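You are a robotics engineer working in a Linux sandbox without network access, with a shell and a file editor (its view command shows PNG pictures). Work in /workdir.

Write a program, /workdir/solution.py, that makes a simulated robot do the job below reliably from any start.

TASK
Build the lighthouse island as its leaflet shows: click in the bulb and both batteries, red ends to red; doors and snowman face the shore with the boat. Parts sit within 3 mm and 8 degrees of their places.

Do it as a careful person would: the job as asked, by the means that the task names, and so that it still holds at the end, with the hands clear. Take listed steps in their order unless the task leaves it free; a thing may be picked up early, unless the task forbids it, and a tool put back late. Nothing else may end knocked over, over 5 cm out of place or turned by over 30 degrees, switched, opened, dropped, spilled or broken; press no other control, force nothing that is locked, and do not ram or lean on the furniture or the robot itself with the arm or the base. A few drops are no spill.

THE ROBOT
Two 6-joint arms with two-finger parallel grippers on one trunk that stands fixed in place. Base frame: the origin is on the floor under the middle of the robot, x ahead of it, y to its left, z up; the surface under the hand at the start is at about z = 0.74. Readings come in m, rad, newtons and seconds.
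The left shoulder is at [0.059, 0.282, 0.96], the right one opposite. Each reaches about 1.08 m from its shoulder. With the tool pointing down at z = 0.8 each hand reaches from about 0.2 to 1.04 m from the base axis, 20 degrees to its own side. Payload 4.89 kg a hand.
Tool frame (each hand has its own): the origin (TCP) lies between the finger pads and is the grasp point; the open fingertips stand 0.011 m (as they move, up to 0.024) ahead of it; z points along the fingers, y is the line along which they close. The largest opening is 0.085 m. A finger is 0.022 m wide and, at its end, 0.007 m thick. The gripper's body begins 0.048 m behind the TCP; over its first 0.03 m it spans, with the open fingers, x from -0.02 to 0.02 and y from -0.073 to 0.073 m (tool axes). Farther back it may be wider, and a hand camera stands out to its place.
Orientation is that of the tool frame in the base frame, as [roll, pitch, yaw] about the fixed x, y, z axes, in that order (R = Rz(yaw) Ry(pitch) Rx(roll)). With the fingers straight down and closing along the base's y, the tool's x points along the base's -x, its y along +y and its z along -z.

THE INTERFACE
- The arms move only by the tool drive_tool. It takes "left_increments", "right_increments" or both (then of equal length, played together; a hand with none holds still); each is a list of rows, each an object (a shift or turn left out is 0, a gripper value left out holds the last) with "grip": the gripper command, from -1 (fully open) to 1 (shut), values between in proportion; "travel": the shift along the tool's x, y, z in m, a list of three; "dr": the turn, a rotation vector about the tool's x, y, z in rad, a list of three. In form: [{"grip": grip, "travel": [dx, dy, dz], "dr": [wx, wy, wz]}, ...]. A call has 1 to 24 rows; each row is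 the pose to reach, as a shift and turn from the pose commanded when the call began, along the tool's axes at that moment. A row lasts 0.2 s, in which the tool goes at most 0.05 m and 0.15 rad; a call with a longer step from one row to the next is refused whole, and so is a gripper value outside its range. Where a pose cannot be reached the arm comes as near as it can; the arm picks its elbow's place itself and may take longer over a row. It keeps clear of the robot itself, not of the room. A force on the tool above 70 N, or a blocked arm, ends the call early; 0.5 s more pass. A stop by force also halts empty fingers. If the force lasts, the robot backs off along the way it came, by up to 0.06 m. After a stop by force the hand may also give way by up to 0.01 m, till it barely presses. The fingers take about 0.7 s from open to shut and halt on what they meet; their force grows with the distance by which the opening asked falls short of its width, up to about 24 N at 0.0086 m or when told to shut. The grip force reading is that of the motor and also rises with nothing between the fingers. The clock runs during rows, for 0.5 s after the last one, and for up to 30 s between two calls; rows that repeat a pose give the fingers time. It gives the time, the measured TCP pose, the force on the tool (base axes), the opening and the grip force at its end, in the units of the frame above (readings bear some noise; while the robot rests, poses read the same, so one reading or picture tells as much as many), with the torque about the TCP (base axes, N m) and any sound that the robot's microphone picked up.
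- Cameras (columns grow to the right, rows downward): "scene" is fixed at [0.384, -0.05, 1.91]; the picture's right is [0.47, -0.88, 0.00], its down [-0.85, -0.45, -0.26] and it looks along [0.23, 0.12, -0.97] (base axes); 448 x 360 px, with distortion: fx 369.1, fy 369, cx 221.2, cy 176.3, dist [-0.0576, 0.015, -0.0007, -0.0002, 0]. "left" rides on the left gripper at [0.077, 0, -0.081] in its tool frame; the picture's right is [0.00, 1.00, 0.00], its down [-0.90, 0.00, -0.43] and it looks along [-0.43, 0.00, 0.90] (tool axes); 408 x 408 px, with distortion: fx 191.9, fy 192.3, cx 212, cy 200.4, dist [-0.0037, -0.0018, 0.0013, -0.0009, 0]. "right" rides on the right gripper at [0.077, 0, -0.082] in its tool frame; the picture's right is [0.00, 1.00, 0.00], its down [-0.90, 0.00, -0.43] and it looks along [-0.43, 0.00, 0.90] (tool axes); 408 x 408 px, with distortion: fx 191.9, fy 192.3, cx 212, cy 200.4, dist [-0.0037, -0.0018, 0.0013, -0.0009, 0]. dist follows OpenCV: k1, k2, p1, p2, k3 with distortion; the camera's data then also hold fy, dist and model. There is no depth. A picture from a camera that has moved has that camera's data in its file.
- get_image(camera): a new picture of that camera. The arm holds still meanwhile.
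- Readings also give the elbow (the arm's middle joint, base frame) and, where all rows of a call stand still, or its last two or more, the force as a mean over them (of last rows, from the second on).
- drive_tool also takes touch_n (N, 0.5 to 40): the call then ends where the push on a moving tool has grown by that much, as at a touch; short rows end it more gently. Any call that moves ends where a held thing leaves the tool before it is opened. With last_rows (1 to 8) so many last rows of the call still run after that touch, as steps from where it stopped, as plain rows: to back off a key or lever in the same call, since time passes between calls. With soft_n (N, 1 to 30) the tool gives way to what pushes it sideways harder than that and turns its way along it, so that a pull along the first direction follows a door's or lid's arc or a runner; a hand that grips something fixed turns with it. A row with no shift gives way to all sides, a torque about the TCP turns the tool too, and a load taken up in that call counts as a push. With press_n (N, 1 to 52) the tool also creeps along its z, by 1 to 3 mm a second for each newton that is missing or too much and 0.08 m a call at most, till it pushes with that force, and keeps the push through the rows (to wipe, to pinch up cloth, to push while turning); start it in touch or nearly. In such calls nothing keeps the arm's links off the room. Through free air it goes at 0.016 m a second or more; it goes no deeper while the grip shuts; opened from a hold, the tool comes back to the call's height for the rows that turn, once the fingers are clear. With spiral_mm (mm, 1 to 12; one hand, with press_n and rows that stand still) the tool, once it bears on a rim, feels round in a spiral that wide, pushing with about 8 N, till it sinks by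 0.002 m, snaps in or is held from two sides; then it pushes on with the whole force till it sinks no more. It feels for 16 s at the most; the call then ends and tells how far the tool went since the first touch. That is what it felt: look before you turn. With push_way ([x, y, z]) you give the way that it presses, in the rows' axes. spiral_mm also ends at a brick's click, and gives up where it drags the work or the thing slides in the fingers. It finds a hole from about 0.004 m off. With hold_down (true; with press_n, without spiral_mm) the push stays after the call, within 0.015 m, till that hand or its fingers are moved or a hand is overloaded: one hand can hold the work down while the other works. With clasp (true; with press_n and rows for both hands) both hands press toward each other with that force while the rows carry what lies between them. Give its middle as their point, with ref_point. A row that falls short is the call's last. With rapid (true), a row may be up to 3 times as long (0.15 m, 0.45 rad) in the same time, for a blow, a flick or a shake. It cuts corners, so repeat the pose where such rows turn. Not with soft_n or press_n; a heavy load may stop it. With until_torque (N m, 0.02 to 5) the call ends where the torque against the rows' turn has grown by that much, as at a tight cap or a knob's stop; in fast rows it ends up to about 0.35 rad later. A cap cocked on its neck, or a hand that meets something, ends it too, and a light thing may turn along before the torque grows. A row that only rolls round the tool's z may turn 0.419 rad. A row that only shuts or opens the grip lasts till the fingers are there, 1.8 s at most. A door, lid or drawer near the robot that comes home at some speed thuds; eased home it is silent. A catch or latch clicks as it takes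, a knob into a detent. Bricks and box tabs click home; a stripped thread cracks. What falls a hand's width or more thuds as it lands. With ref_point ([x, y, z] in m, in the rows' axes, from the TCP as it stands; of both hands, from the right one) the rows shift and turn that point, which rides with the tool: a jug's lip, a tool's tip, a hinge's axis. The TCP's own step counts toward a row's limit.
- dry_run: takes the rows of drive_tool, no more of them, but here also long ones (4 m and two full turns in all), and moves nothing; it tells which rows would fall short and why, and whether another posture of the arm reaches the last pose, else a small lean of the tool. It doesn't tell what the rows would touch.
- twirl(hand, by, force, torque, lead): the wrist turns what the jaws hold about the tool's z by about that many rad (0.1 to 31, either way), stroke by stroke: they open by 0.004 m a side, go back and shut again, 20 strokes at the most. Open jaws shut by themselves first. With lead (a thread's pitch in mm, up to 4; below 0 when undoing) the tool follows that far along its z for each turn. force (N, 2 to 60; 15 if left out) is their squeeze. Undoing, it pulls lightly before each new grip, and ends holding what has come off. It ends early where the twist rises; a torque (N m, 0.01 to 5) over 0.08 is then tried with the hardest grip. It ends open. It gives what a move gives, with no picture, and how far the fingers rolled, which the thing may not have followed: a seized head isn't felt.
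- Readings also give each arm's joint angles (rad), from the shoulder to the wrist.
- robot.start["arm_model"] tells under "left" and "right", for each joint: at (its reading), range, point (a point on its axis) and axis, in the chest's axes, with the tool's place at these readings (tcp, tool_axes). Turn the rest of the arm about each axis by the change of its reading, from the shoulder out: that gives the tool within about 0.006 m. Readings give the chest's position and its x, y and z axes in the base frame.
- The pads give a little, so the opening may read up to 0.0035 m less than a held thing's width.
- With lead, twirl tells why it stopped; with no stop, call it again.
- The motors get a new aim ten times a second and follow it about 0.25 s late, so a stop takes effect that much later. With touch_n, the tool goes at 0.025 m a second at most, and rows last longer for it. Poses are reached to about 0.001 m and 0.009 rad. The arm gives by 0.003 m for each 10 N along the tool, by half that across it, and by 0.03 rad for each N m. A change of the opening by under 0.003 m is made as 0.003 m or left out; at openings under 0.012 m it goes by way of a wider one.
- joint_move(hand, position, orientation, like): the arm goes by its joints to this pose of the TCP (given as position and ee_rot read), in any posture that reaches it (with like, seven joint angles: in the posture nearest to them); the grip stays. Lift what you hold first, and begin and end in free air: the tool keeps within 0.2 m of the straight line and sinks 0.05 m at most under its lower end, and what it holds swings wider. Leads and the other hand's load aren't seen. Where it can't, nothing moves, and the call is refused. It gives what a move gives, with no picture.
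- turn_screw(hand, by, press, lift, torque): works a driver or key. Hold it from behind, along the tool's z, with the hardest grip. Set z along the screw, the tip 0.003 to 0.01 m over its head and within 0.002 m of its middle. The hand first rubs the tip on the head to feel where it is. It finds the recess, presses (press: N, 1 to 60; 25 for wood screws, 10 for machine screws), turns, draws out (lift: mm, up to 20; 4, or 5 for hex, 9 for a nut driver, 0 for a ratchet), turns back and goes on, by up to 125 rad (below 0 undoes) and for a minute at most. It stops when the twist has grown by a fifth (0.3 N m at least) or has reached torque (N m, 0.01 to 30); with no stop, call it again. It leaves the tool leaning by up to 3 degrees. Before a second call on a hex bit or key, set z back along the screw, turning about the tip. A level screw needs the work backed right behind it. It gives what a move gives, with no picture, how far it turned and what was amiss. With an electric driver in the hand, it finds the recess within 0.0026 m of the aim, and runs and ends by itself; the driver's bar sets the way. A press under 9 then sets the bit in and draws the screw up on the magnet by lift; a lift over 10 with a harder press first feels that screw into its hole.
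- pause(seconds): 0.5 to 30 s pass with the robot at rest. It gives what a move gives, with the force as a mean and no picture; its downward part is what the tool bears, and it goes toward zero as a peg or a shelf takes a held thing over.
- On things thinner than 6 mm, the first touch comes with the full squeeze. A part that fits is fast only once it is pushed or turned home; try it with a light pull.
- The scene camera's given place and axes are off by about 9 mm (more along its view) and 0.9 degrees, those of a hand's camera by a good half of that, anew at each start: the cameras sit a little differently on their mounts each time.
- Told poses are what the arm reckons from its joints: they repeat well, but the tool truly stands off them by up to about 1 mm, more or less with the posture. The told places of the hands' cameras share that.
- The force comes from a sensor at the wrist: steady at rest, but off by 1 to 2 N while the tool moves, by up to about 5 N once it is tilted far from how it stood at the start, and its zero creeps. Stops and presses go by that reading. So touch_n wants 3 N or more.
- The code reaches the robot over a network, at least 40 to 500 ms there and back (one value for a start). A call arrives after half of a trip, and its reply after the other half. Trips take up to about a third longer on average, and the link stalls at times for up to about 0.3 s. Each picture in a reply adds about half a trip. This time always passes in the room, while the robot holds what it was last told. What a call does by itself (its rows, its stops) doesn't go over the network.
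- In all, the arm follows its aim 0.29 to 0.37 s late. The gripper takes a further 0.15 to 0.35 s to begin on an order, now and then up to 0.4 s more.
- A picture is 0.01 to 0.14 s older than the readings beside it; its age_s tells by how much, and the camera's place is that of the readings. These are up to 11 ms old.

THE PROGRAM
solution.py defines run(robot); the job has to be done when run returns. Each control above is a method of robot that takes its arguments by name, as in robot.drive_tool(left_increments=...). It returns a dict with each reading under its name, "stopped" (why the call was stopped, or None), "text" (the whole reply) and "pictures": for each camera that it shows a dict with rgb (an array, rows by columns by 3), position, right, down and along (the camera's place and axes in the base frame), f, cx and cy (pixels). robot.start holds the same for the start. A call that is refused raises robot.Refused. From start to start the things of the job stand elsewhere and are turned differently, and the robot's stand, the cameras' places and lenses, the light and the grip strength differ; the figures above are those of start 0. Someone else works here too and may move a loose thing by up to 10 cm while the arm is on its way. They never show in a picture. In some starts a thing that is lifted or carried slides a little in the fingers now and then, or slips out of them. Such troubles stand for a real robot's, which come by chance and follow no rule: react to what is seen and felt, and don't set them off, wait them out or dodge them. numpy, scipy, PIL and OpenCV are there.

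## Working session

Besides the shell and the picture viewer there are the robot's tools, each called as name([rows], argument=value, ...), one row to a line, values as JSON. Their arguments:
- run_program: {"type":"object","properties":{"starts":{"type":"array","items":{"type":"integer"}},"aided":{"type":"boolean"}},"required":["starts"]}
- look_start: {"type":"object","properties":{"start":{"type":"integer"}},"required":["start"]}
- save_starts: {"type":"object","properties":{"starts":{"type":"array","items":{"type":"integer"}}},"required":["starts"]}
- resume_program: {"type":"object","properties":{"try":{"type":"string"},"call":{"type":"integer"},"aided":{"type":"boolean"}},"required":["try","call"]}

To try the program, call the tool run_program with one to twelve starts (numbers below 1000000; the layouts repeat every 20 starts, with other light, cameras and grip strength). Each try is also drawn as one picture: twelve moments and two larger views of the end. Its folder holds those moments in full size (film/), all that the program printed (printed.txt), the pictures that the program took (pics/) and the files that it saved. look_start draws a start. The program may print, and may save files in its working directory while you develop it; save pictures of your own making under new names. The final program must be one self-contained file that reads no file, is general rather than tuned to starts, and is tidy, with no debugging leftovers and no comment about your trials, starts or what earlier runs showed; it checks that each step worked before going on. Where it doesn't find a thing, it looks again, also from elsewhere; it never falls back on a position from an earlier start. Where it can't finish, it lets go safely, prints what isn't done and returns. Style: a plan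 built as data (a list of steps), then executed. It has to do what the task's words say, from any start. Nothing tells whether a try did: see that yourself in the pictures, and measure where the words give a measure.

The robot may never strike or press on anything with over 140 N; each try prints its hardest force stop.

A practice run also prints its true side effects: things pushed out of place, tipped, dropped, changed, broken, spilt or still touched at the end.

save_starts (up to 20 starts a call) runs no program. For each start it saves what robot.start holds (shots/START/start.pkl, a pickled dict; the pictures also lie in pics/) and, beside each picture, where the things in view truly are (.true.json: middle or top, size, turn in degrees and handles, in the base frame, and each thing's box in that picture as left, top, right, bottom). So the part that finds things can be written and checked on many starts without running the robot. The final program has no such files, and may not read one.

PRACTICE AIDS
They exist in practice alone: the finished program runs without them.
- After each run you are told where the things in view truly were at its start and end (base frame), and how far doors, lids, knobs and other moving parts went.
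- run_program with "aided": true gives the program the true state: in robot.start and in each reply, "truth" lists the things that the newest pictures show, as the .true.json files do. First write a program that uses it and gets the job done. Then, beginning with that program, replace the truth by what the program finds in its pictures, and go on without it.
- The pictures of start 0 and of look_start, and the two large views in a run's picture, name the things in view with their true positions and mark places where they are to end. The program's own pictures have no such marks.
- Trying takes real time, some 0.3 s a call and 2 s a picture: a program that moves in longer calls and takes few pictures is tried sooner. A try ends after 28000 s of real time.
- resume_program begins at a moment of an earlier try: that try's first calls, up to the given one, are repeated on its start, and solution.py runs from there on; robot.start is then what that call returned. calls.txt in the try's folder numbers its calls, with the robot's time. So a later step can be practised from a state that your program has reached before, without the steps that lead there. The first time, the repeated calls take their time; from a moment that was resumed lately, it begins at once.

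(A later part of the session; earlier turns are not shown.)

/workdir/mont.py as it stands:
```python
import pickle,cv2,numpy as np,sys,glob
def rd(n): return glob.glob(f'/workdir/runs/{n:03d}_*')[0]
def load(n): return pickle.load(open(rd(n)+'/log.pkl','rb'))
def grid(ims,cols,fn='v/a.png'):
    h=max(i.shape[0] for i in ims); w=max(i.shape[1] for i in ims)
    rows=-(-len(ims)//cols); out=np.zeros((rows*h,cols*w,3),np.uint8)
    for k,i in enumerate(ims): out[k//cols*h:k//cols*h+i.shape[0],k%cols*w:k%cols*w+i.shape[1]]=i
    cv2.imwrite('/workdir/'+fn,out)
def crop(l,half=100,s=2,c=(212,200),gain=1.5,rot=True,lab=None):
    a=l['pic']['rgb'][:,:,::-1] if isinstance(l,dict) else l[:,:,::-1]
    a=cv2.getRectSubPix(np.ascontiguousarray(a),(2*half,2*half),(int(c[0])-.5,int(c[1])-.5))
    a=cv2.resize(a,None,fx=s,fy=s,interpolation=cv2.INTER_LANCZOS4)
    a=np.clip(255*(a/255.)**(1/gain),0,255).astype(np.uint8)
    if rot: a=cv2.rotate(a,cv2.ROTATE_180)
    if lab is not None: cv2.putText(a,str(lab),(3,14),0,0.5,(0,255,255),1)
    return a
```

run_program(starts=[300,301,302,303,304,305,306,307,308,309,310,311])

```text
start 300: the program ran to its end; ended at 852 s after 404 calls; force stops 0; side effects: none; picture: runs/045_start300/film.png
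truly, at the start (base frame, m): island base middle [0.647, 0.071, 0.761], turned 45.0 degrees; widest tower ring middle [0.582, 0.404, 0.756], turned 0.0 degrees; wide tower ring middle [0.955, 0.421, 0.756], turned -16.0 degrees; medium tower ring middle [0.667, 0.463, 0.756], turned -157.0 degrees; narrow tower ring middle [0.507, 0.321, 0.756], turned -52.0 degrees; narrowest tower ring middle [0.85, 0.214, 0.756], turned 121.0 degrees; lighthouse gallery middle [0.763, 0.364, 0.75], turned 132.0 degrees; lantern pane middle [0.928, 0.318, 0.758], turned -45.0 degrees; lantern dome middle [0.843, 0.402, 0.757], turned 102.0 degrees; keeper cottage middle [0.64, -0.185, 0.759], turned 161.0 degrees; cottage roof middle [0.745, -0.168, 0.762], turned -97.0 degrees; palm trunk middle [0.919, -0.242, 0.776], turned 135.0 degrees; palm crown middle [0.659, -0.3, 0.754], turned -154.0 degrees; palm trunk middle [0.784, -0.371, 0.776], turned 171.0 degrees; palm crown middle [0.717, -0.404, 0.754], turned 94.0 degrees; little rowboat middle [0.867, -0.117, 0.753], turned 84.0 degrees
truly, at the end (base frame, m): island base middle [0.647, 0.071, 0.761], turned 45.0 degrees; widest tower ring middle [0.575, 0.024, 0.78], turned 44.0 degrees; wide tower ring middle [0.575, 0.024, 0.806], turned -47.0 degrees; medium tower ring middle [0.575, 0.023, 0.832], turned 158.0 degrees; narrow tower ring middle [0.575, 0.023, 0.858], turned -82.0 degrees; narrowest tower ring middle [0.575, 0.024, 0.884], turned 90.0 degrees; lighthouse gallery middle [0.574, 0.024, 0.904], turned 102.0 degrees; lantern pane middle [0.574, 0.024, 0.924], turned -75.0 degrees; lantern dome middle [0.575, 0.024, 0.952], turned 72.0 degrees; keeper cottage middle [0.643, 0.106, 0.783], turned 44.0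 degrees; cottage roof middle [0.643, 0.106, 0.817], turned -136.0 degrees; palm trunk middle [0.698, 0.171, 0.8], turned 165.0 degrees; palm crown middle [0.697, 0.17, 0.842], turned -109.0 degrees; palm trunk middle [0.745, 0.115, 0.8], turned -161.0 degrees; palm crown middle [0.744, 0.115, 0.842], turned 148.0 degrees; little rowboat middle [0.682, 0.04, 0.777], turned 44.0 degrees
The lighthouse island is built.

start 301: the program ran to its end; ended at 821 s after 373 calls; force stops 0; side effects: none; picture: runs/045_start301/film.png
truly, at the start (base frame, m): island base middle [0.522, 0.067, 0.761], turned 0.0 degrees; widest tower ring middle [0.558, 0.236, 0.756], turned 66.0 degrees; wide tower ring middle [0.738, 0.128, 0.756], turned -121.0 degrees; medium tower ring middle [0.876, 0.251, 0.756], turned 36.0 degrees; narrow tower ring middle [0.698, 0.235, 0.756], turned 157.0 degrees; narrowest tower ring middle [0.788, 0.337, 0.756], turned -3.0 degrees; lighthouse gallery middle [0.532, 0.325, 0.75], turned 7.0 degrees; lantern pane middle [0.614, 0.334, 0.758], turned 180.0 degrees; lantern dome middle [0.777, 0.267, 0.757], turned -85.0 degrees; keeper cottage middle [0.524, -0.387, 0.759], turned 170.0 degrees; cottage roof middle [0.854, -0.376, 0.762], turned 97.0 degrees; palm trunk middle [0.626, -0.165, 0.776], turned 110.0 degrees; palm crown middle [0.457, -0.22, 0.754], turned 125.0 degrees; palm trunk middle [0.492, -0.12, 0.776], turned 96.0 degrees; palm crown middle [0.583, -0.233, 0.754], turned 92.0 degrees; little rowboat middle [0.766, -0.266, 0.753], turned -6.0 degrees
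truly, at the end (base frame, m): island base middle [0.522, 0.067, 0.761], turned 0.0 degrees; widest tower ring middle [0.437, 0.085, 0.78], turned 2.0 degrees; wide tower ring middle [0.437, 0.084, 0.806], turned -135.0 degrees; medium tower ring middle [0.438, 0.084, 0.832], turned 6.0 degrees; narrow tower ring middle [0.438, 0.084, 0.858], turned 143.0 degrees; narrowest tower ring middle [0.438, 0.084, 0.884], turned -32.0 degrees; lighthouse gallery middle [0.437, 0.085, 0.904], turned -26.0 degrees; lantern pane middle [0.437, 0.084, 0.924], turned 150.0 degrees; lantern dome middle [0.437, 0.084, 0.952], turned -116.0 degrees; keeper cottage middle [0.544, 0.095, 0.783], turned 0.0 degrees; cottage roof middle [0.545, 0.094, 0.817], turned -180.0 degrees; palm trunk middle [0.622, 0.029, 0.8], turned 125.0 degrees; palm crown middle [0.627, 0.103, 0.842], turned 154.0 degrees; palm trunk middle [0.628, 0.103, 0.8], turned 111.0 degrees; palm crown middle [0.622, 0.03, 0.842], turned 103.0 degrees; little rowboat middle [0.523, 0.021, 0.777], turned 0.0 degrees
dome: the dome has slipped
The lighthouse island is built.

start 302: the program ran to its end; ended at 706 s after 362 calls; force stops 0; side effects: none; picture: runs/045_start302/film.png
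truly, at the start (base frame, m): island base middle [0.617, -0.066, 0.761], turned -86.0 degrees; widest tower ring middle [0.426, -0.063, 0.756], turned -133.0 degrees; wide tower ring middle [0.674, 0.137, 0.756], turned -65.0 degrees; medium tower ring middle [0.467, 0.05, 0.756], turned 132.0 degrees; narrow tower ring middle [0.532, 0.131, 0.756], turned -48.0 degrees; narrowest tower ring middle [0.754, 0.345, 0.756], turned 21.0 degrees; lighthouse gallery middle [0.555, 0.239, 0.75], turned -15.0 degrees; lantern pane middle [0.432, 0.34, 0.758], turned 137.0 degrees; lantern dome middle [0.832, 0.245, 0.757], turned -131.0 degrees; keeper cottage middle [0.641, -0.275, 0.759], turned -26.0 degrees; cottage roof middle [0.634, -0.471, 0.762], turned 164.0 degrees; palm trunk middle [0.659, -0.374, 0.776], turned -156.0 degrees; palm crown middle [0.782, -0.48, 0.754], turned 139.0 degrees; palm trunk middle [0.84, -0.331, 0.776], turned 163.0 degrees; palm crown middle [0.378, -0.318, 0.754], turned 57.0 degrees; little rowboat middle [0.784, 0.137, 0.753], turned 23.0 degrees
truly, at the end (base frame, m): island base middle [0.617, -0.066, 0.761], turned -86.0 degrees; widest tower ring middle [0.63, 0.02, 0.78], turned -87.0 degrees; wide tower ring middle [0.63, 0.019, 0.806], turned -77.0 degrees; medium tower ring middle [0.63, 0.019, 0.832], turned 127.0 degrees; narrow tower ring middle [0.629, 0.019, 0.858], turned -45.0 degrees; narrowest tower ring middle [0.629, 0.02, 0.884], turned -20.0 degrees; lighthouse gallery middle [0.629, 0.019, 0.904], turned -41.0 degrees; lantern pane middle [0.629, 0.019, 0.924], turned 96.0 degrees; lantern dome middle [0.629, 0.019, 0.952], turned -156.0 degrees; keeper cottage middle [0.646, -0.086, 0.783], turned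 -86.0 degrees; cottage roof middle [0.646, -0.086, 0.817], turned -86.0 degrees; palm trunk middle [0.661, -0.169, 0.8], turned -138.0 degrees; palm crown middle [0.585, -0.168, 0.843], turned 171.0 degrees; palm trunk middle [0.586, -0.169, 0.801], turned -178.0 degrees; palm crown middle [0.661, -0.169, 0.842], turned 68.0 degrees; little rowboat middle [0.572, -0.071, 0.777], turned -87.0 degrees
medium ring: the medium ring is not as it was seen
The lighthouse island is built.

start 303: the program ran to its end; ended at 824 s after 405 calls; force stops 0; side effects: none; picture: runs/045_start303/film.png
truly, at the start (base frame, m): island base middle [0.675, 0.01, 0.761], turned -90.0 degrees; widest tower ring middle [0.781, 0.391, 0.756], turned 85.0 degrees; wide tower ring middle [0.678, 0.319, 0.756], turned 15.0 degrees; medium tower ring middle [0.392, 0.296, 0.756], turned -147.0 degrees; narrow tower ring middle [0.409, 0.114, 0.756], turned -148.0 degrees; narrowest tower ring middle [0.924, 0.321, 0.756], turned -163.0 degrees; lighthouse gallery middle [0.811, 0.256, 0.75], turned 153.0 degrees; lantern pane middle [0.538, 0.101, 0.758], turned -170.0 degrees; lantern dome middle [0.67, 0.236, 0.757], turned 166.0 degrees; keeper cottage middle [0.853, -0.387, 0.759], turned 53.0 degrees; cottage roof middle [0.715, -0.393, 0.762], turned -113.0 degrees; palm trunk middle [0.538, -0.129, 0.776], turned -103.0 degrees; palm crown middle [0.905, -0.272, 0.754], turned -115.0 degrees; palm trunk middle [0.496, -0.035, 0.776], turned 133.0 degrees; palm crown middle [0.736, -0.28, 0.754], turned -57.0 degrees; little rowboat middle [0.812, -0.116, 0.753], turned 89.0 degrees
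truly, at the end (base frame, m): island base middle [0.675, 0.01, 0.761], turned -90.0 degrees; widest tower ring middle [0.693, 0.094, 0.78], turned -89.0 degrees; wide tower ring middle [0.693, 0.094, 0.806], turned 0.0 degrees; medium tower ring middle [0.694, 0.094, 0.832], turned -163.0 degrees; narrow tower ring middle [0.694, 0.093, 0.858], turned -133.0 degrees; narrowest tower ring middle [0.694, 0.093, 0.884], turned -178.0 degrees; lighthouse gallery middle [0.694, 0.093, 0.904], turned 138.0 degrees; lantern pane middle [0.693, 0.093, 0.924], turned -170.0 degrees; lantern dome middle [0.694, 0.093, 0.952], turned 151.0 degrees; keeper cottage middle [0.703, -0.012, 0.783], turned -90.0 degrees; cottage roof middle [0.702, -0.012, 0.817], turned -90.0 degrees; palm trunk middle [0.637, -0.09, 0.801], turned -103.0 degrees; palm crown middle [0.637, -0.091, 0.843], turned -90.0 degrees; palm trunk middle [0.711, -0.096, 0.8], turned 133.0 degrees; palm crown middle [0.712, -0.097, 0.842], turned -39.0 degrees; little rowboat middle [0.629, 0.009, 0.777], turned -90.0 degrees
medium ring: the medium ring has slipped
The lighthouse island is built.

start 304: the program ran to its end; ended at 809 s after 370 calls; force stops 0; side effects: none; picture: runs/045_start304/film.png
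truly, at the start (base frame, m): island base middle [0.624, -0.064, 0.761], turned 16.0 degrees; widest tower ring middle [0.849, 0.262, 0.756], turned 71.0 degrees; wide tower ring middle [0.846, 0.158, 0.756], turned -57.0 degrees; medium tower ring middle [0.967, 0.282, 0.756], turned -15.0 degrees; narrow tower ring middle [0.591, 0.085, 0.756], turned -3.0 degrees; narrowest tower ring middle [0.691, 0.134, 0.756], turned 0.0 degrees; lighthouse gallery middle [0.636, 0.225, 0.75], turned 85.0 degrees; lantern pane middle [0.751, 0.246, 0.758], turned 31.0 degrees; lantern dome middle [0.833, 0.353, 0.757], turned -63.0 degrees; keeper cottage middle [0.534, -0.423, 0.759], turned 53.0 degrees; cottage roof middle [0.873, -0.191, 0.762], turned -105.0 degrees; palm trunk middle [0.664, -0.224, 0.776], turned 25.0 degrees; palm crown middle [0.679, -0.462, 0.754], turned -162.0 degrees; palm trunk middle [0.793, -0.423, 0.776], turned -180.0 degrees; palm crown middle [0.951, -0.381, 0.754], turned 95.0 degrees; little rowboat middle [0.734, -0.343, 0.753], turned -58.0 degrees
truly, at the end (base frame, m): island base middle [0.624, -0.064, 0.761], turned 16.0 degrees; widest tower ring middle [0.538, -0.07, 0.78], turned 18.0 degrees; wide tower ring middle [0.539, -0.07, 0.806], turned -86.0 degrees; medium tower ring middle [0.539, -0.07, 0.832], turned -44.0 degrees; narrow tower ring middle [0.539, -0.071, 0.858], turned -16.0 degrees; narrowest tower ring middle [0.539, -0.071, 0.884], turned -29.0 degrees; lighthouse gallery middle [0.539, -0.07, 0.904], turned 57.0 degrees; lantern dome middle [0.538, -0.071, 0.952], turned -107.0 degrees; keeper cottage middle [0.638, -0.031, 0.783], turned 16.0 degrees; cottage roof middle [0.638, -0.032, 0.817],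 turned -164.0 degrees; palm trunk middle [0.716, 0.0, 0.8], turned 41.0 degrees; palm crown middle [0.715, -0.001, 0.842], turned -138.0 degrees; palm trunk middle [0.731, -0.073, 0.801], turned -148.0 degrees; palm crown middle [0.731, -0.072, 0.843], turned 118.0 degrees; little rowboat middle [0.639, -0.108, 0.777], turned 16.0 degrees; sand snowman middle [0.56, -0.131, 0.79], turned 16.0 degrees
The lighthouse island is built.

start 305: the program ran to its end; ended at 826 s after 403 calls; force stops 0; side effects: none; picture: runs/045_start305/film.png
truly, at the start (base frame, m): island base middle [0.574, -0.126, 0.761], turned -19.0 degrees; widest tower ring middle [0.694, 0.193, 0.756], turned -62.0 degrees; wide tower ring middle [0.796, 0.163, 0.756], turned 126.0 degrees; medium tower ring middle [0.715, 0.285, 0.756], turned 151.0 degrees; narrow tower ring middle [0.533, 0.07, 0.756], turned -122.0 degrees; narrowest tower ring middle [0.572, 0.245, 0.756], turned 16.0 degrees; lighthouse gallery middle [0.655, 0.087, 0.75], turned 56.0 degrees; lantern pane middle [0.986, 0.269, 0.758], turned -66.0 degrees; lantern dome middle [0.802, 0.001, 0.757], turned -5.0 degrees; keeper cottage middle [0.632, -0.302, 0.759], turned -177.0 degrees; cottage roof middle [0.65, -0.547, 0.762], turned -178.0 degrees; palm trunk middle [0.712, -0.321, 0.776], turned -164.0 degrees; palm crown middle [0.552, -0.413, 0.754], turned -76.0 degrees; palm trunk middle [0.868, -0.472, 0.776], turned 80.0 degrees; palm crown middle [0.794, -0.471, 0.754], turned 60.0 degrees; little rowboat middle [0.761, -0.378, 0.753], turned -145.0 degrees
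truly, at the end (base frame, m): island base middle [0.574, -0.126, 0.761], turned -19.0 degrees; widest tower ring middle [0.5, -0.082, 0.78], turned -19.0 degrees; wide tower ring middle [0.5, -0.082, 0.806], turned 93.0 degrees; medium tower ring middle [0.5, -0.082, 0.832], turned 102.0 degrees; narrow tower ring middle [0.501, -0.082, 0.858], turned -141.0 degrees; narrowest tower ring middle [0.501, -0.082, 0.884], turned -3.0 degrees; lighthouse gallery middle [0.5, -0.082, 0.904], turned 48.0 degrees; lantern pane middle [0.5, -0.082, 0.924], turned -123.0 degrees; lantern dome middle [0.5, -0.082, 0.952], turned -9.0 degrees; keeper cottage middle [0.605, -0.107, 0.783], turned -18.0 degrees; cottage roof middle [0.605, -0.107, 0.817], turned 162.0 degrees; palm trunk middle [0.686, -0.126, 0.8], turned -152.0 degrees; palm crown middle [0.687, -0.127, 0.842], turned -70.0 degrees; palm trunk middle [0.657, -0.194, 0.801], turned 106.0 degrees; palm crown middle [0.657, -0.193, 0.843], turned 84.0 degrees; little rowboat middle [0.561, -0.17, 0.777], turned -17.0 degrees
pane: the pane has slipped
The lighthouse island is built.

start 306: the program ran to its end; ended at 832 s after 421 calls; force stops 0; side effects: none; picture: runs/045_start306/film.png
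truly, at the start (base frame, m): island base middle [0.67, -0.112, 0.761], turned -5.0 degrees; widest tower ring middle [0.659, 0.045, 0.756], turned -24.0 degrees; wide tower ring middle [0.823, 0.085, 0.756], turned -75.0 degrees; medium tower ring middle [1.004, 0.212, 0.756], turned 91.0 degrees; narrow tower ring middle [0.55, 0.071, 0.756], turned -113.0 degrees; narrowest tower ring middle [0.69, 0.209, 0.756], turned -149.0 degrees; lighthouse gallery middle [0.892, 0.272, 0.75], turned -121.0 degrees; lantern pane middle [0.492, 0.146, 0.758], turned 65.0 degrees; lantern dome middle [0.791, 0.236, 0.757], turned -70.0 degrees; keeper cottage middle [0.584, -0.29, 0.759], turned -103.0 degrees; cottage roof middle [0.809, -0.369, 0.762], turned 169.0 degrees; palm trunk middle [0.725, -0.36, 0.776], turned -87.0 degrees; palm crown middle [0.861, -0.509, 0.754], turned -151.0 degrees; palm trunk middle [0.826, -0.236, 0.776], turned -123.0 degrees; palm crown middle [0.997, -0.431, 0.754], turned -134.0 degrees; little rowboat middle [0.947, -0.34, 0.753], turned 147.0 degrees
truly, at the end (base frame, m): island base middle [0.67, -0.112, 0.761], turned -5.0 degrees; widest tower ring middle [0.588, -0.087, 0.78], turned -6.0 degrees; wide tower ring middle [0.587, -0.086, 0.806], turned -94.0 degrees; medium tower ring middle [0.588, -0.086, 0.832], turned 41.0 degrees; narrow tower ring middle [0.588, -0.087, 0.858], turned -134.0 degrees; narrowest tower ring middle [0.588, -0.087, 0.884], turned -170.0 degrees; lighthouse gallery middle [0.588, -0.087, 0.904], turned -156.0 degrees; lantern pane middle [0.587, -0.087, 0.924], turned 45.0 degrees; lantern dome middle [0.587, -0.087, 0.952], turned -106.0 degrees; keeper cottage middle [0.695, -0.087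, 0.783], turned -5.0 degrees; cottage roof middle [0.696, -0.087, 0.817], turned 175.0 degrees; palm crown middle [0.779, -0.087, 0.842], turned -109.0 degrees; palm trunk middle [0.78, -0.087, 0.8], turned -113.0 degrees; palm crown middle [0.767, -0.161, 0.843], turned -108.0 degrees; little rowboat middle [0.667, -0.158, 0.777], turned -6.0 degrees; sand snowman middle [0.586, -0.151, 0.79], turned -6.0 degrees
roof: the roof has slipped
The lighthouse island is built.

start 307: the program ran to its end; ended at 817 s after 394 calls; force stops 0; side effects: none; picture: runs/045_start307/film.png
truly, at the start (base frame, m): island base middle [0.47, 0.004, 0.761], turned 16.0 degrees; widest tower ring middle [0.572, 0.173, 0.756], turned 68.0 degrees; wide tower ring middle [0.398, 0.188, 0.756], turned -155.0 degrees; medium tower ring middle [0.834, 0.239, 0.756], turned -120.0 degrees; narrow tower ring middle [0.425, 0.318, 0.756], turned 140.0 degrees; narrowest tower ring middle [0.715, 0.201, 0.756], turned 25.0 degrees; lighthouse gallery middle [0.74, 0.336, 0.75], turned -121.0 degrees; lantern pane middle [0.606, 0.343, 0.758], turned -27.0 degrees; lantern dome middle [0.667, 0.036, 0.757], turned -20.0 degrees; keeper cottage middle [0.829, -0.42, 0.759], turned -177.0 degrees; cottage roof middle [0.626, -0.278, 0.762], turned -156.0 degrees; palm trunk middle [0.443, -0.298, 0.776], turned -154.0 degrees; palm crown middle [0.718, -0.403, 0.754], turned 157.0 degrees; palm trunk middle [0.617, -0.395, 0.776], turned -125.0 degrees; palm crown middle [0.449, -0.456, 0.754], turned 22.0 degrees; little rowboat middle [0.699, 0.121, 0.753], turned 88.0 degrees
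truly, at the end (base frame, m): island base middle [0.47, 0.004, 0.761], turned 16.0 degrees; widest tower ring middle [0.383, -0.002, 0.78], turned 17.0 degrees; wide tower ring middle [0.383, -0.002, 0.806], turned -170.0 degrees; medium tower ring middle [0.382, -0.002, 0.832], turned -134.0 degrees; narrow tower ring middle [0.383, -0.002, 0.858], turned 95.0 degrees; narrowest tower ring middle [0.383, -0.002, 0.884], turned -5.0 degrees; lighthouse gallery middle [0.383, -0.002, 0.904], turned -166.0 degrees; lantern pane middle [0.383, -0.002, 0.924], turned -72.0 degrees; lantern dome middle [0.383, -0.002, 0.952], turned -35.0 degrees; keeper cottage middle [0.483, 0.036, 0.783], turned 16.0 degrees; cottage roof middle [0.483, 0.036, 0.817], turned -164.0 degrees; palm trunk middle [0.561, 0.067, 0.8], turned -124.0 degrees; palm crown middle [0.574, -0.005, 0.843], turned 170.0 degrees; palm trunk middle [0.576, -0.006, 0.801], turned -81.0 degrees; palm crown middle [0.562, 0.069, 0.842], turned 67.0 degrees; little rowboat middle [0.483, -0.04, 0.777], turned 16.0 degrees
The lighthouse island is built.

start 308: the program ran to its end; ended at 712 s after 359 calls; force stops 0; side effects: none; picture: runs/045_start308/film.png
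truly, at the start (base frame, m): island base middle [0.575, -0.04, 0.761], turned -90.0 degrees; widest tower ring middle [0.461, 0.192, 0.756], turned -83.0 degrees; wide tower ring middle [0.69, 0.152, 0.756], turned -116.0 degrees; medium tower ring middle [0.887, 0.252, 0.756], turned 6.0 degrees; narrow tower ring middle [0.537, 0.172, 0.756], turned -179.0 degrees; narrowest tower ring middle [0.812, 0.266, 0.756], turned 69.0 degrees; lighthouse gallery middle [0.631, 0.319, 0.75], turned -23.0 degrees; lantern pane middle [0.381, 0.233, 0.758], turned 43.0 degrees; lantern dome middle [0.331, -0.032, 0.757], turned -97.0 degrees; keeper cottage middle [0.377, -0.308, 0.759], turned -97.0 degrees; cottage roof middle [0.39, -0.516, 0.762], turned -19.0 degrees; palm trunk middle [0.451, -0.321, 0.776], turned -85.0 degrees; palm crown middle [0.822, -0.373, 0.754], turned 153.0 degrees; palm trunk middle [0.389, -0.189, 0.776], turned -126.0 degrees; palm crown middle [0.703, -0.364, 0.754], turned -151.0 degrees; little rowboat middle [0.43, -0.042, 0.753], turned 11.0 degrees
truly, at the end (base frame, m): island base middle [0.575, -0.04, 0.761], turned -90.0 degrees; widest tower ring middle [0.593, 0.045, 0.78], turned -88.0 degrees; wide tower ring middle [0.594, 0.045, 0.806], turned -131.0 degrees; medium tower ring middle [0.594, 0.045, 0.832], turned -24.0 degrees; narrow tower ring middle [0.594, 0.045, 0.858], turned 166.0 degrees; narrowest tower ring middle [0.594, 0.045, 0.884], turned 54.0 degrees; lighthouse gallery middle [0.594, 0.045, 0.904], turned -38.0 degrees; lantern pane middle [0.593, 0.045, 0.924], turned 28.0 degrees; lantern dome middle [0.593, 0.045, 0.952], turned -82.0 degrees; keeper cottage middle [0.603, -0.062, 0.783],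 turned -90.0 degrees; cottage roof middle [0.602, -0.063, 0.817], turned 90.0 degrees; palm trunk middle [0.537, -0.14, 0.801], turned -70.0 degrees; palm crown middle [0.535, -0.139, 0.843], turned 167.0 degrees; palm trunk middle [0.611, -0.146, 0.8], turned -111.0 degrees; palm crown middle [0.61, -0.146, 0.842], turned -141.0 degrees; little rowboat middle [0.529, -0.042, 0.777], turned -90.0 degrees
The lighthouse island is built.

start 309: the program ran to its end; ended at 700 s after 363 calls; force stops 0; side effects: none; picture: runs/045_start309/film.png
truly, at the start (base frame, m): island base middle [0.733, 0.021, 0.761], turned -88.0 degrees; widest tower ring middle [0.545, 0.327, 0.756], turned -123.0 degrees; wide tower ring middle [0.779, 0.325, 0.756], turned 166.0 degrees; medium tower ring middle [0.758, 0.423, 0.756], turned 10.0 degrees; narrow tower ring middle [0.572, 0.124, 0.756], turned -178.0 degrees; narrowest tower ring middle [0.438, 0.35, 0.756], turned -121.0 degrees; lighthouse gallery middle [0.843, 0.428, 0.75], turned 136.0 degrees; lantern pane middle [0.666, 0.369, 0.758], turned -44.0 degrees; lantern dome middle [0.555, 0.413, 0.757], turned -136.0 degrees; keeper cottage middle [0.479, -0.262, 0.759], turned 143.0 degrees; cottage roof middle [0.645, -0.402, 0.762], turned 126.0 degrees; palm trunk middle [0.888, -0.289, 0.776], turned -31.0 degrees; palm crown middle [0.846, -0.176, 0.754], turned 38.0 degrees; palm trunk middle [0.594, 0.021, 0.776], turned 81.0 degrees; palm crown middle [0.597, -0.127, 0.754], turned 135.0 degrees; little rowboat middle [0.937, -0.201, 0.753], turned 114.0 degrees
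truly, at the end (base frame, m): island base middle [0.733, 0.021, 0.761], turned -88.0 degrees; widest tower ring middle [0.749, 0.107, 0.78], turned -89.0 degrees; wide tower ring middle [0.749, 0.107, 0.806], turned 154.0 degrees; medium tower ring middle [0.749, 0.107, 0.832], turned -17.0 degrees; narrow tower ring middle [0.749, 0.107, 0.858], turned -176.0 degrees; narrowest tower ring middle [0.749, 0.106, 0.884], turned -133.0 degrees; lighthouse gallery middle [0.749, 0.106, 0.904], turned 109.0 degrees; lantern pane middle [0.75, 0.105, 0.924], turned -72.0 degrees; lantern dome middle [0.749, 0.105, 0.952], turned -163.0 degrees; keeper cottage middle [0.762, 0.0, 0.783], turned -88.0 degrees; cottage roof middle [0.761, 0.0, 0.817], turned 92.0 degrees; palm trunk middle [0.699, -0.08, 0.801], turned -14.0 degrees; palm crown middle [0.699, -0.079, 0.842], turned 66.0 degrees; palm trunk middle [0.773, -0.084, 0.8], turned 83.0 degrees; palm crown middle [0.773, -0.082, 0.842], turned 118.0 degrees; little rowboat middle [0.688, 0.019, 0.777], turned -88.0 degrees
The lighthouse island is built.

start 310: the program ran to its end; ended at 729 s after 368 calls; force stops 0; side effects: none; picture: runs/045_start310/film.png
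truly, at the start (base frame, m): island base middle [0.685, 0.053, 0.761], turned -94.0 degrees; widest tower ring middle [0.483, 0.066, 0.756], turned -45.0 degrees; wide tower ring middle [0.536, 0.281, 0.756], turned -53.0 degrees; medium tower ring middle [0.776, 0.355, 0.756], turned 110.0 degrees; narrow tower ring middle [0.54, 0.162, 0.756], turned 12.0 degrees; narrowest tower ring middle [0.952, 0.368, 0.756], turned -94.0 degrees; lighthouse gallery middle [0.801, 0.251, 0.75], turned 141.0 degrees; lantern pane middle [0.714, 0.253, 0.758], turned -121.0 degrees; lantern dome middle [0.891, 0.22, 0.757], turned 18.0 degrees; keeper cottage middle [0.527, -0.173, 0.759], turned 155.0 degrees; cottage roof middle [0.711, -0.191, 0.762], turned -58.0 degrees; palm trunk middle [0.812, -0.267, 0.776], turned 117.0 degrees; palm crown middle [0.598, -0.395, 0.754], turned 131.0 degrees; palm trunk middle [0.683, -0.319, 0.776], turned 1.0 degrees; palm crown middle [0.825, -0.327, 0.754], turned -82.0 degrees; little rowboat middle [0.565, 0.009, 0.753], turned 89.0 degrees
truly, at the end (base frame, m): island base middle [0.685, 0.053, 0.761], turned -94.0 degrees; widest tower ring middle [0.709, 0.136, 0.78], turned -93.0 degrees; wide tower ring middle [0.71, 0.136, 0.806], turned -57.0 degrees; medium tower ring middle [0.71, 0.137, 0.832], turned 91.0 degrees; narrow tower ring middle [0.71, 0.137, 0.858], turned 8.0 degrees; narrowest tower ring middle [0.709, 0.137, 0.884], turned -113.0 degrees; lighthouse gallery middle [0.709, 0.136, 0.904], turned 122.0 degrees; lantern pane middle [0.709, 0.136, 0.924], turned -154.0 degrees; lantern dome middle [0.71, 0.136, 0.952], turned 15.0 degrees; keeper cottage middle [0.712, 0.029, 0.783], turned -94.0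 degrees; cottage roof middle [0.711, 0.029, 0.817], turned -94.0 degrees; palm trunk middle [0.714, -0.055, 0.8], turned 128.0 degrees; palm crown middle [0.639, -0.044, 0.842], turned 164.0 degrees; palm trunk middle [0.641, -0.044, 0.8], turned 28.0 degrees; palm crown middle [0.715, -0.056, 0.842], turned -42.0 degrees; little rowboat middle [0.639, 0.055, 0.777], turned -94.0 degrees
The lighthouse island is built.

start 311: the program ran to its end; ended at 712 s after 357 calls; force stops 0; side effects: none; picture: runs/045_start311/film.png
truly, at the start (base frame, m): island base middle [0.601, -0.045, 0.761], turned 9.0 degrees; widest tower ring middle [0.74, 0.191, 0.756], turned 3.0 degrees; wide tower ring middle [0.505, 0.229, 0.756], turned 163.0 degrees; medium tower ring middle [0.783, 0.301, 0.756], turned -88.0 degrees; narrow tower ring middle [0.652, 0.195, 0.756], turned -40.0 degrees; narrowest tower ring middle [0.959, 0.246, 0.756], turned 125.0 degrees; lighthouse gallery middle [0.61, 0.343, 0.75], turned -128.0 degrees; lantern dome middle [0.858, 0.119, 0.757], turned 2.0 degrees; keeper cottage middle [0.702, -0.437, 0.759], turned -77.0 degrees; cottage roof middle [0.756, -0.32, 0.762], turned -6.0 degrees; palm trunk middle [0.679, -0.23, 0.776], turned -95.0 degrees; palm crown middle [0.554, -0.276, 0.754], turned -62.0 degrees; palm trunk middle [0.825, -0.48, 0.776], turned -4.0 degrees; palm crown middle [0.93, -0.345, 0.754], turned -3.0 degrees; little rowboat middle [0.828, -0.168, 0.753], turned 135.0 degrees; sand snowman middle [0.836, -0.287, 0.766], turned 33.0 degrees
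truly, at the end (base frame, m): island base middle [0.601, -0.045, 0.761], turned 9.0 degrees; widest tower ring middle [0.514, -0.041, 0.78], turned 9.0 degrees; wide tower ring middle [0.514, -0.041, 0.806], turned 143.0 degrees; medium tower ring middle [0.514, -0.041, 0.832], turned -124.0 degrees; narrow tower ring middle [0.515, -0.041, 0.858], turned -62.0 degrees; narrowest tower ring middle [0.515, -0.041, 0.884], turned 89.0 degrees; lighthouse gallery middle [0.515, -0.042, 0.904], turned -165.0 degrees; lantern pane middle [0.515, -0.041, 0.924], turned 162.0 degrees; lantern dome middle [0.515, -0.041, 0.952], turned -19.0 degrees; keeper cottage middle [0.619, -0.015, 0.783], turned 9.0 degrees; cottage roof middle [0.619, -0.015, 0.817], turned 9.0 degrees; palm trunk middle [0.699, 0.007, 0.8], turned -71.0 degrees; palm crown middle [0.701, 0.006, 0.842], turned -42.0 degrees; palm trunk middle [0.705, -0.068, 0.801], turned 34.0 degrees; palm crown middle [0.706, -0.067, 0.843], turned 9.0 degrees; little rowboat middle [0.609, -0.091, 0.777], turned 9.0 degrees
wide ring: the wide ring is not as it was seen
The lighthouse island is built.
```

View /workdir/runs/045_start301/film.png

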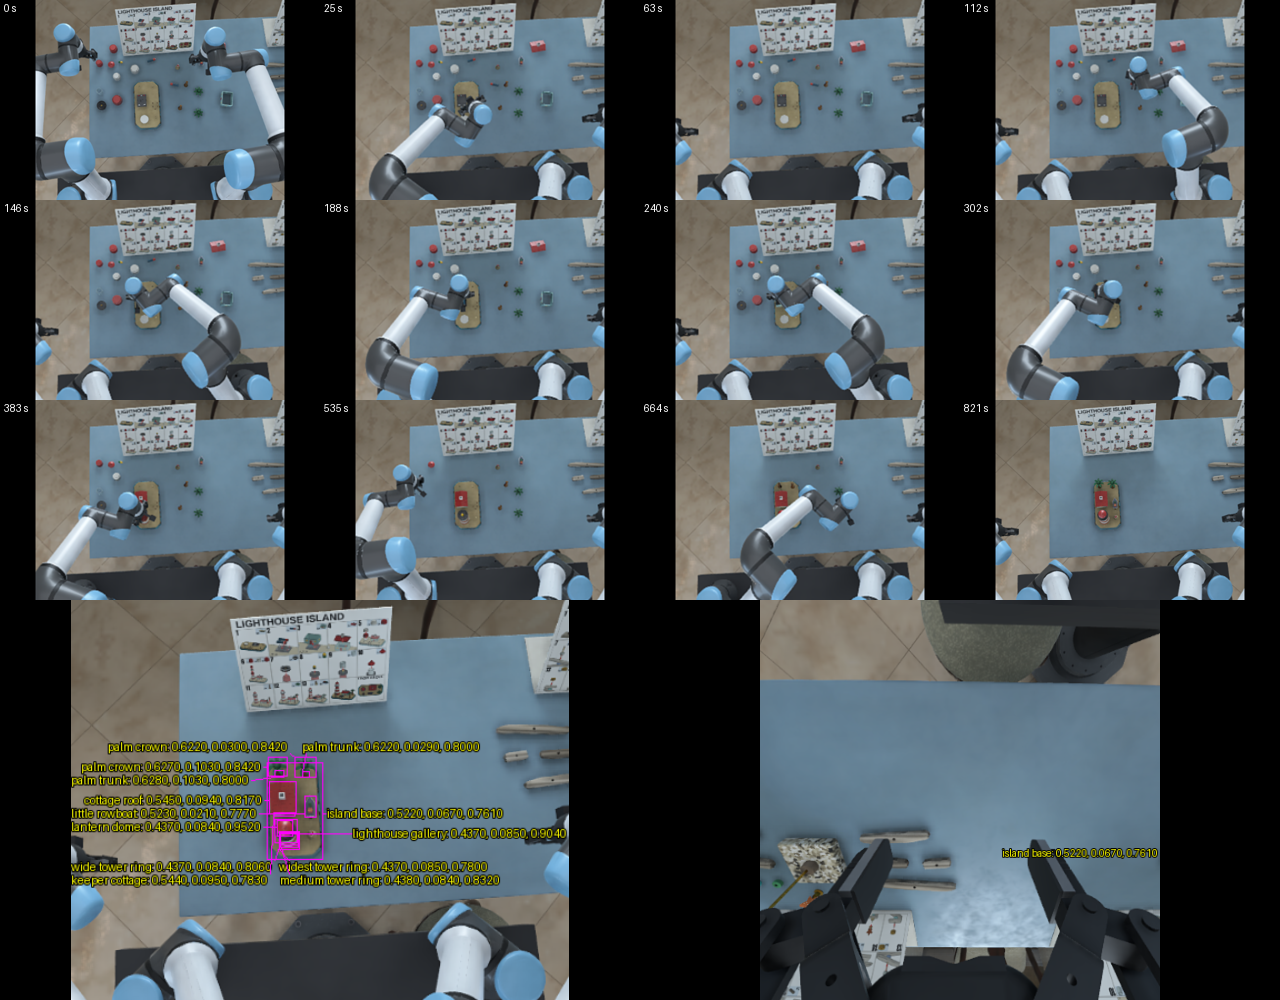

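```bash
cd /workdir && ls runs/045_start301 runs/045_start301/film; for d in runs/045_*; do echo "$d: $(cat $d/printed.txt | tr '\n' '|')"; done; head -5 runs/045_start301/calls.txt
```

```text
runs/045_start301:
calls.txt
film
film.png
pics
printed.txt
solution.py

runs/045_start301/film:
00_0s.png
01_25s.png
02_63s.png
03_112s.png
04_146s.png
05_188s.png
06_240s.png
07_302s.png
08_383s.png
09_535s.png
10_664s.png
11_821s.png
runs/045_start300: The lighthouse island is built.|
runs/045_start301: dome: the dome has slipped|The lighthouse island is built.|
runs/045_start302: medium ring: the medium ring is not as it was seen|The lighthouse island is built.|
runs/045_start303: medium ring: the medium ring has slipped|The lighthouse island is built.|
runs/045_start304: The lighthouse island is built.|
runs/045_start305: pane: the pane has slipped|The lighthouse island is built.|
runs/045_start306: roof: the roof has slipped|The lighthouse island is built.|
runs/045_start307: The lighthouse island is built.|
runs/045_start308: The lighthouse island is built.|
runs/045_start309: The lighthouse island is built.|
runs/045_start310: The lighthouse island is built.|
runs/045_start311: wide ring: the wide ring is not as it was seen|The lighthouse island is built.|
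1 3.4 s drive_tool
2 6.6 s drive_tool
3 7.0 s get_image
4 9.6 s drive_tool
5 9.9 s get_image
```

```bash
cd /workdir && ls *.py | tr '\n' ' '; echo; cat dev.py | head -80; ls runs/045_start301/pics | head -20; ls runs/045_start301/pics | wc -l; cat runs/045_start301/pics/$(ls runs/045_start301/pics | grep json | sed -n 20p)
```

```text
an1.py an2.py ba.py col.py core.py cr.py dev.py dev_main.py devlog.py e1.py e2.py e3.py e4.py e5.py e6.py e7.py e8.py e9.py ed.py final.py final_v1.py final_v2.py final_v3.py final_v4.py final_v5.py full.py geo.py held.py lib.py lint.py m2.py m3.py m4.py m5.py m_base.py m_parts.py meas.py mont.py rect.py replay.py sh.py solution.py t1.py t10.py t11.py t2.py t20.py t21.py t22.py t23.py t24.py t25.py t26.py t27.py t28.py t29.py t3.py t30.py t31.py t32.py t33.py t34.py t35.py t36.py t37.py t38.py t39.py t4.py t40.py t41.py t42.py t43.py t44.py t45.py t46.py t47.py t48.py t49.py t5.py t50.py t51.py t52.py t53.py t54.py t6.py t60.py t61.py t62.py t63.py t64.py t65.py t66.py t67.py t68.py t69.py t7.py t70.py t71.py t72.py t73.py t8.py t80.py t81.py t82.py t83.py t84.py t85.py t86.py t87.py t88.py t89.py t9.py t90.py t91.py t92.py t93.py t94.py t95.py t96.py t97.py t98.py t99.py tr.py vb.py 
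# offline helpers on top of full.py
from full import *
import pickle,glob,json
from mont import grid,crop,load
np.set_printoptions(precision=3,suppress=True,linewidth=160)
def overlay(v,items,size=400,half=None,gain=1.4,rot=True,covers=(),c=None,lab=None):
    us=[];U=[]
    for m,T in items:
        us.append(v.outline(m,T,covers,spacing=2).pixels); U.append(v.pixels(apply(T,m.points)))
    if c is None:
        U=np.concatenate(U); c=np.round((U.min(0)+U.max(0))/2).astype(int)
        if half is None: half=min(260,int((U.max(0)-U.min(0)).max()/2*1.2+8))
    s=size/(2*half+1)
    a=cv2.getRectSubPix(np.ascontiguousarray(v.rgb[:,:,::-1].astype(np.uint8)),(2*half+1,2*half+1),(float(c[0]),float(c[1])))
    a=cv2.resize(a,(size,size),interpolation=cv2.INTER_LANCZOS4); a=np.clip(255*(a/255.)**(1/gain),0,255).astype(np.uint8)
    for u in us:
        for p in (u-c+half+0.5)*s-0.5: cv2.circle(a,tuple(np.round(p*16).astype(int).tolist()),9,(0,255,255),-1,cv2.LINE_AA,4)
    a=cv2.rotate(a,cv2.ROTATE_180) if rot else a
    if lab is not None: cv2.putText(a,str(lab),(3,14),0,0.45,(255,255,255),1)
    return a
M0=dict(left=twist(np.array([-5.71,-1.55,-.87,4.8,3.3,10.8])*1e-3),right=twist(np.array([3.15,5.16,-4.68,5.8,7.3,3.3])*1e-3))
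def P(x,y,w=0,z=740): return frame(np.array([x,y,z])*MM,yaw=w*DEG)
K0=dict(base=(ISLAND,P(646.3,70.7,44.7)),r1=(WIDEST,P(581.3,403.9)),r2=(WIDE,P(953.5,420.9)),r3=(MEDIUM,P(666.5,462)),r4=(NARROW,P(506.6,320.6)),r5=(NARROWEST,P(849.4,213.6)),gal=(GALLERY,P(762.6,363.9)),dome=(DOME,P(841.9,401.2)),pane=(PANE,P(927.3,317.5)),cot=(COTTAGE,P(639.9,-185.1,161.3)),roof=(ROOF,P(745.2,-168.5,-97.2)),trunk=(TRUNK,P(784.1,-371.7)),snow=(SNOWMAN,P(852.6,-225.1,142)),boat=(BOAT,P(866.9,-118.1,84.1)),bat=(BATTERY,P(838.6,27.6,76.3)),bulb=(BULB,P(886.1,-39.8,165.9)),crown=(CROWN,P(659.8,-299.5,-154.4)))
def rlog(run,s): return pickle.load(open(f'/workdir/runs/{run:03d}_start{s}/log.pkl','rb'))
def views_of(D,mounts=None):
    st=D['log'][0][2]; tint={h:View(st['pictures'][h],np.eye(4),OPEN).tint for h in ('left','right')}; out=[]
    for tag,h,i in D['views']:
        v=View(D['log'][i][2]['pictures'][h],np.eye(4) if mounts is None else mounts[h],OPEN,tint[h]); v.tag,v.hand,v.truth=tag,h,D['log'][i][2].get('truth'); out.append(v)
    return out
def show(v,size=300): return cv2.resize(cv2.rotate(v.rgb[:,:,::-1].astype(np.uint8),cv2.ROTATE_180),(size,size),interpolation=cv2.INTER_AREA)
NAMES={'widest tower ring':WIDEST,'wide tower ring':WIDE,'medium tower ring':MEDIUM,'narrow tower ring':NARROW,'narrowest tower ring':NARROWEST,'lighthouse gallery':GALLERY,'lantern pane':PANE,'lantern dome':DOME,'keeper cottage':COTTAGE,'cottage roof':ROOF,'palm trunk':TRUNK,'palm crown':CROWN,'little rowboat':BOAT,'beacon bulb':BULB,'sand snowman':SNOWMAN}
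def prepared(run,s):
    D=rlog(run,s); V=views_of(D); O=V[:3]; b=Bench()
    places=[v.on_level([p],TABLE)[0] for v in O for p,_ in seeds(v,'sand',6)[:2]]
    sc,I=find_large(O,ISLAND,[p for p in places if abs(p[1])<.6 and p[0]<1.1],np.arange(12)*30*DEG)
    sl,Lf=find_large(O[1:],LEAFLET,[np.array([x,y,TABLE]) for x in (.7,.85,1.0) for y in (-.15,.15)],np.array([-10,0,10])*DEG)
    for h in ('left','right'):
        M,I=calibrate([v for v in V if v.hand==h and v.tag=='cal'],I)
        for v in V:
            if v.hand==h: v.mount(M)
    b.island=I; b.leaflet=refine(LEAFLET.mesh,Lf,O,[.02,.02,0,0,0,.1],reaches=(10,8,6,4,3,2))
    return b,V
from devlog import undump
class _R: pass
def state(D,name): return undump(D['states'][name][1],_R())
def pic(D,i,b=None):
    b=b or state(D,list(D['states'])[0]); n,kw,r=D['log'][i]; h=[x for x in b.hands if x.name==kw['camera']][0]
    op=[r for n,k,r in D['log'][:i] if n!='get_image' and 'refused' not in r][-1][h.name+'_width']
    return View(r['pictures'][h.name],h.mount,op,h.tint)
def pics(D,a,b): return [i for i in range(a,min(b+1,len(D['log']))) if D['log'][i][0]=='get_image']
def calls(D,a,b):
    for i,(n,kw,r) in enumerate(D['log']):
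        if a<=i<=b:
            if n!='drive_tool' or 'refused' in r: print(i,n,r.get('refused','')); continue
            k=[k for k in kw if 'increments' in k][0]; h=k.split('_')[0]
            print(i,h[0],len(kw[k]),(np.array(kw[k][-1]['travel'])*1e3).round(1),{a:b for a,b in kw.items() if a!=k},r['clock'],(np.array(r[h+'_position'])*1e3).round(1),r[h+'_ft_force'],r[h+'_ft_torque'],r[h+'_width'],(r['stopped'] or '')[:60],r['text'].split('heard')[1][:30] if 'heard' in r['text'] else '')
000_left.json
000_left.png
000_right.json
000_right.png
000_scene.json
000_scene.png
004_left.json
004_left.png
006_left.json
006_left.png
009_left.json
009_left.png
012_left.json
012_left.png
014_left.json
014_left.png
017_left.json
017_left.png
019_left.json
019_left.png
278
{"position": [0.5063, 0.0939, 0.9617], "right": [0.8657, 0.5006, 0.002], "down": [0.4691, -0.8127, 0.3456], "along": [0.1746, -0.2983, -0.9384], "f": 191.9, "cx": 212.0, "cy": 200.4, "fy": 192.3, "dist": [-0.0037, -0.0018, 0.0013, -0.0009, 0], "model": "radial", "age_s": 0.047}
```

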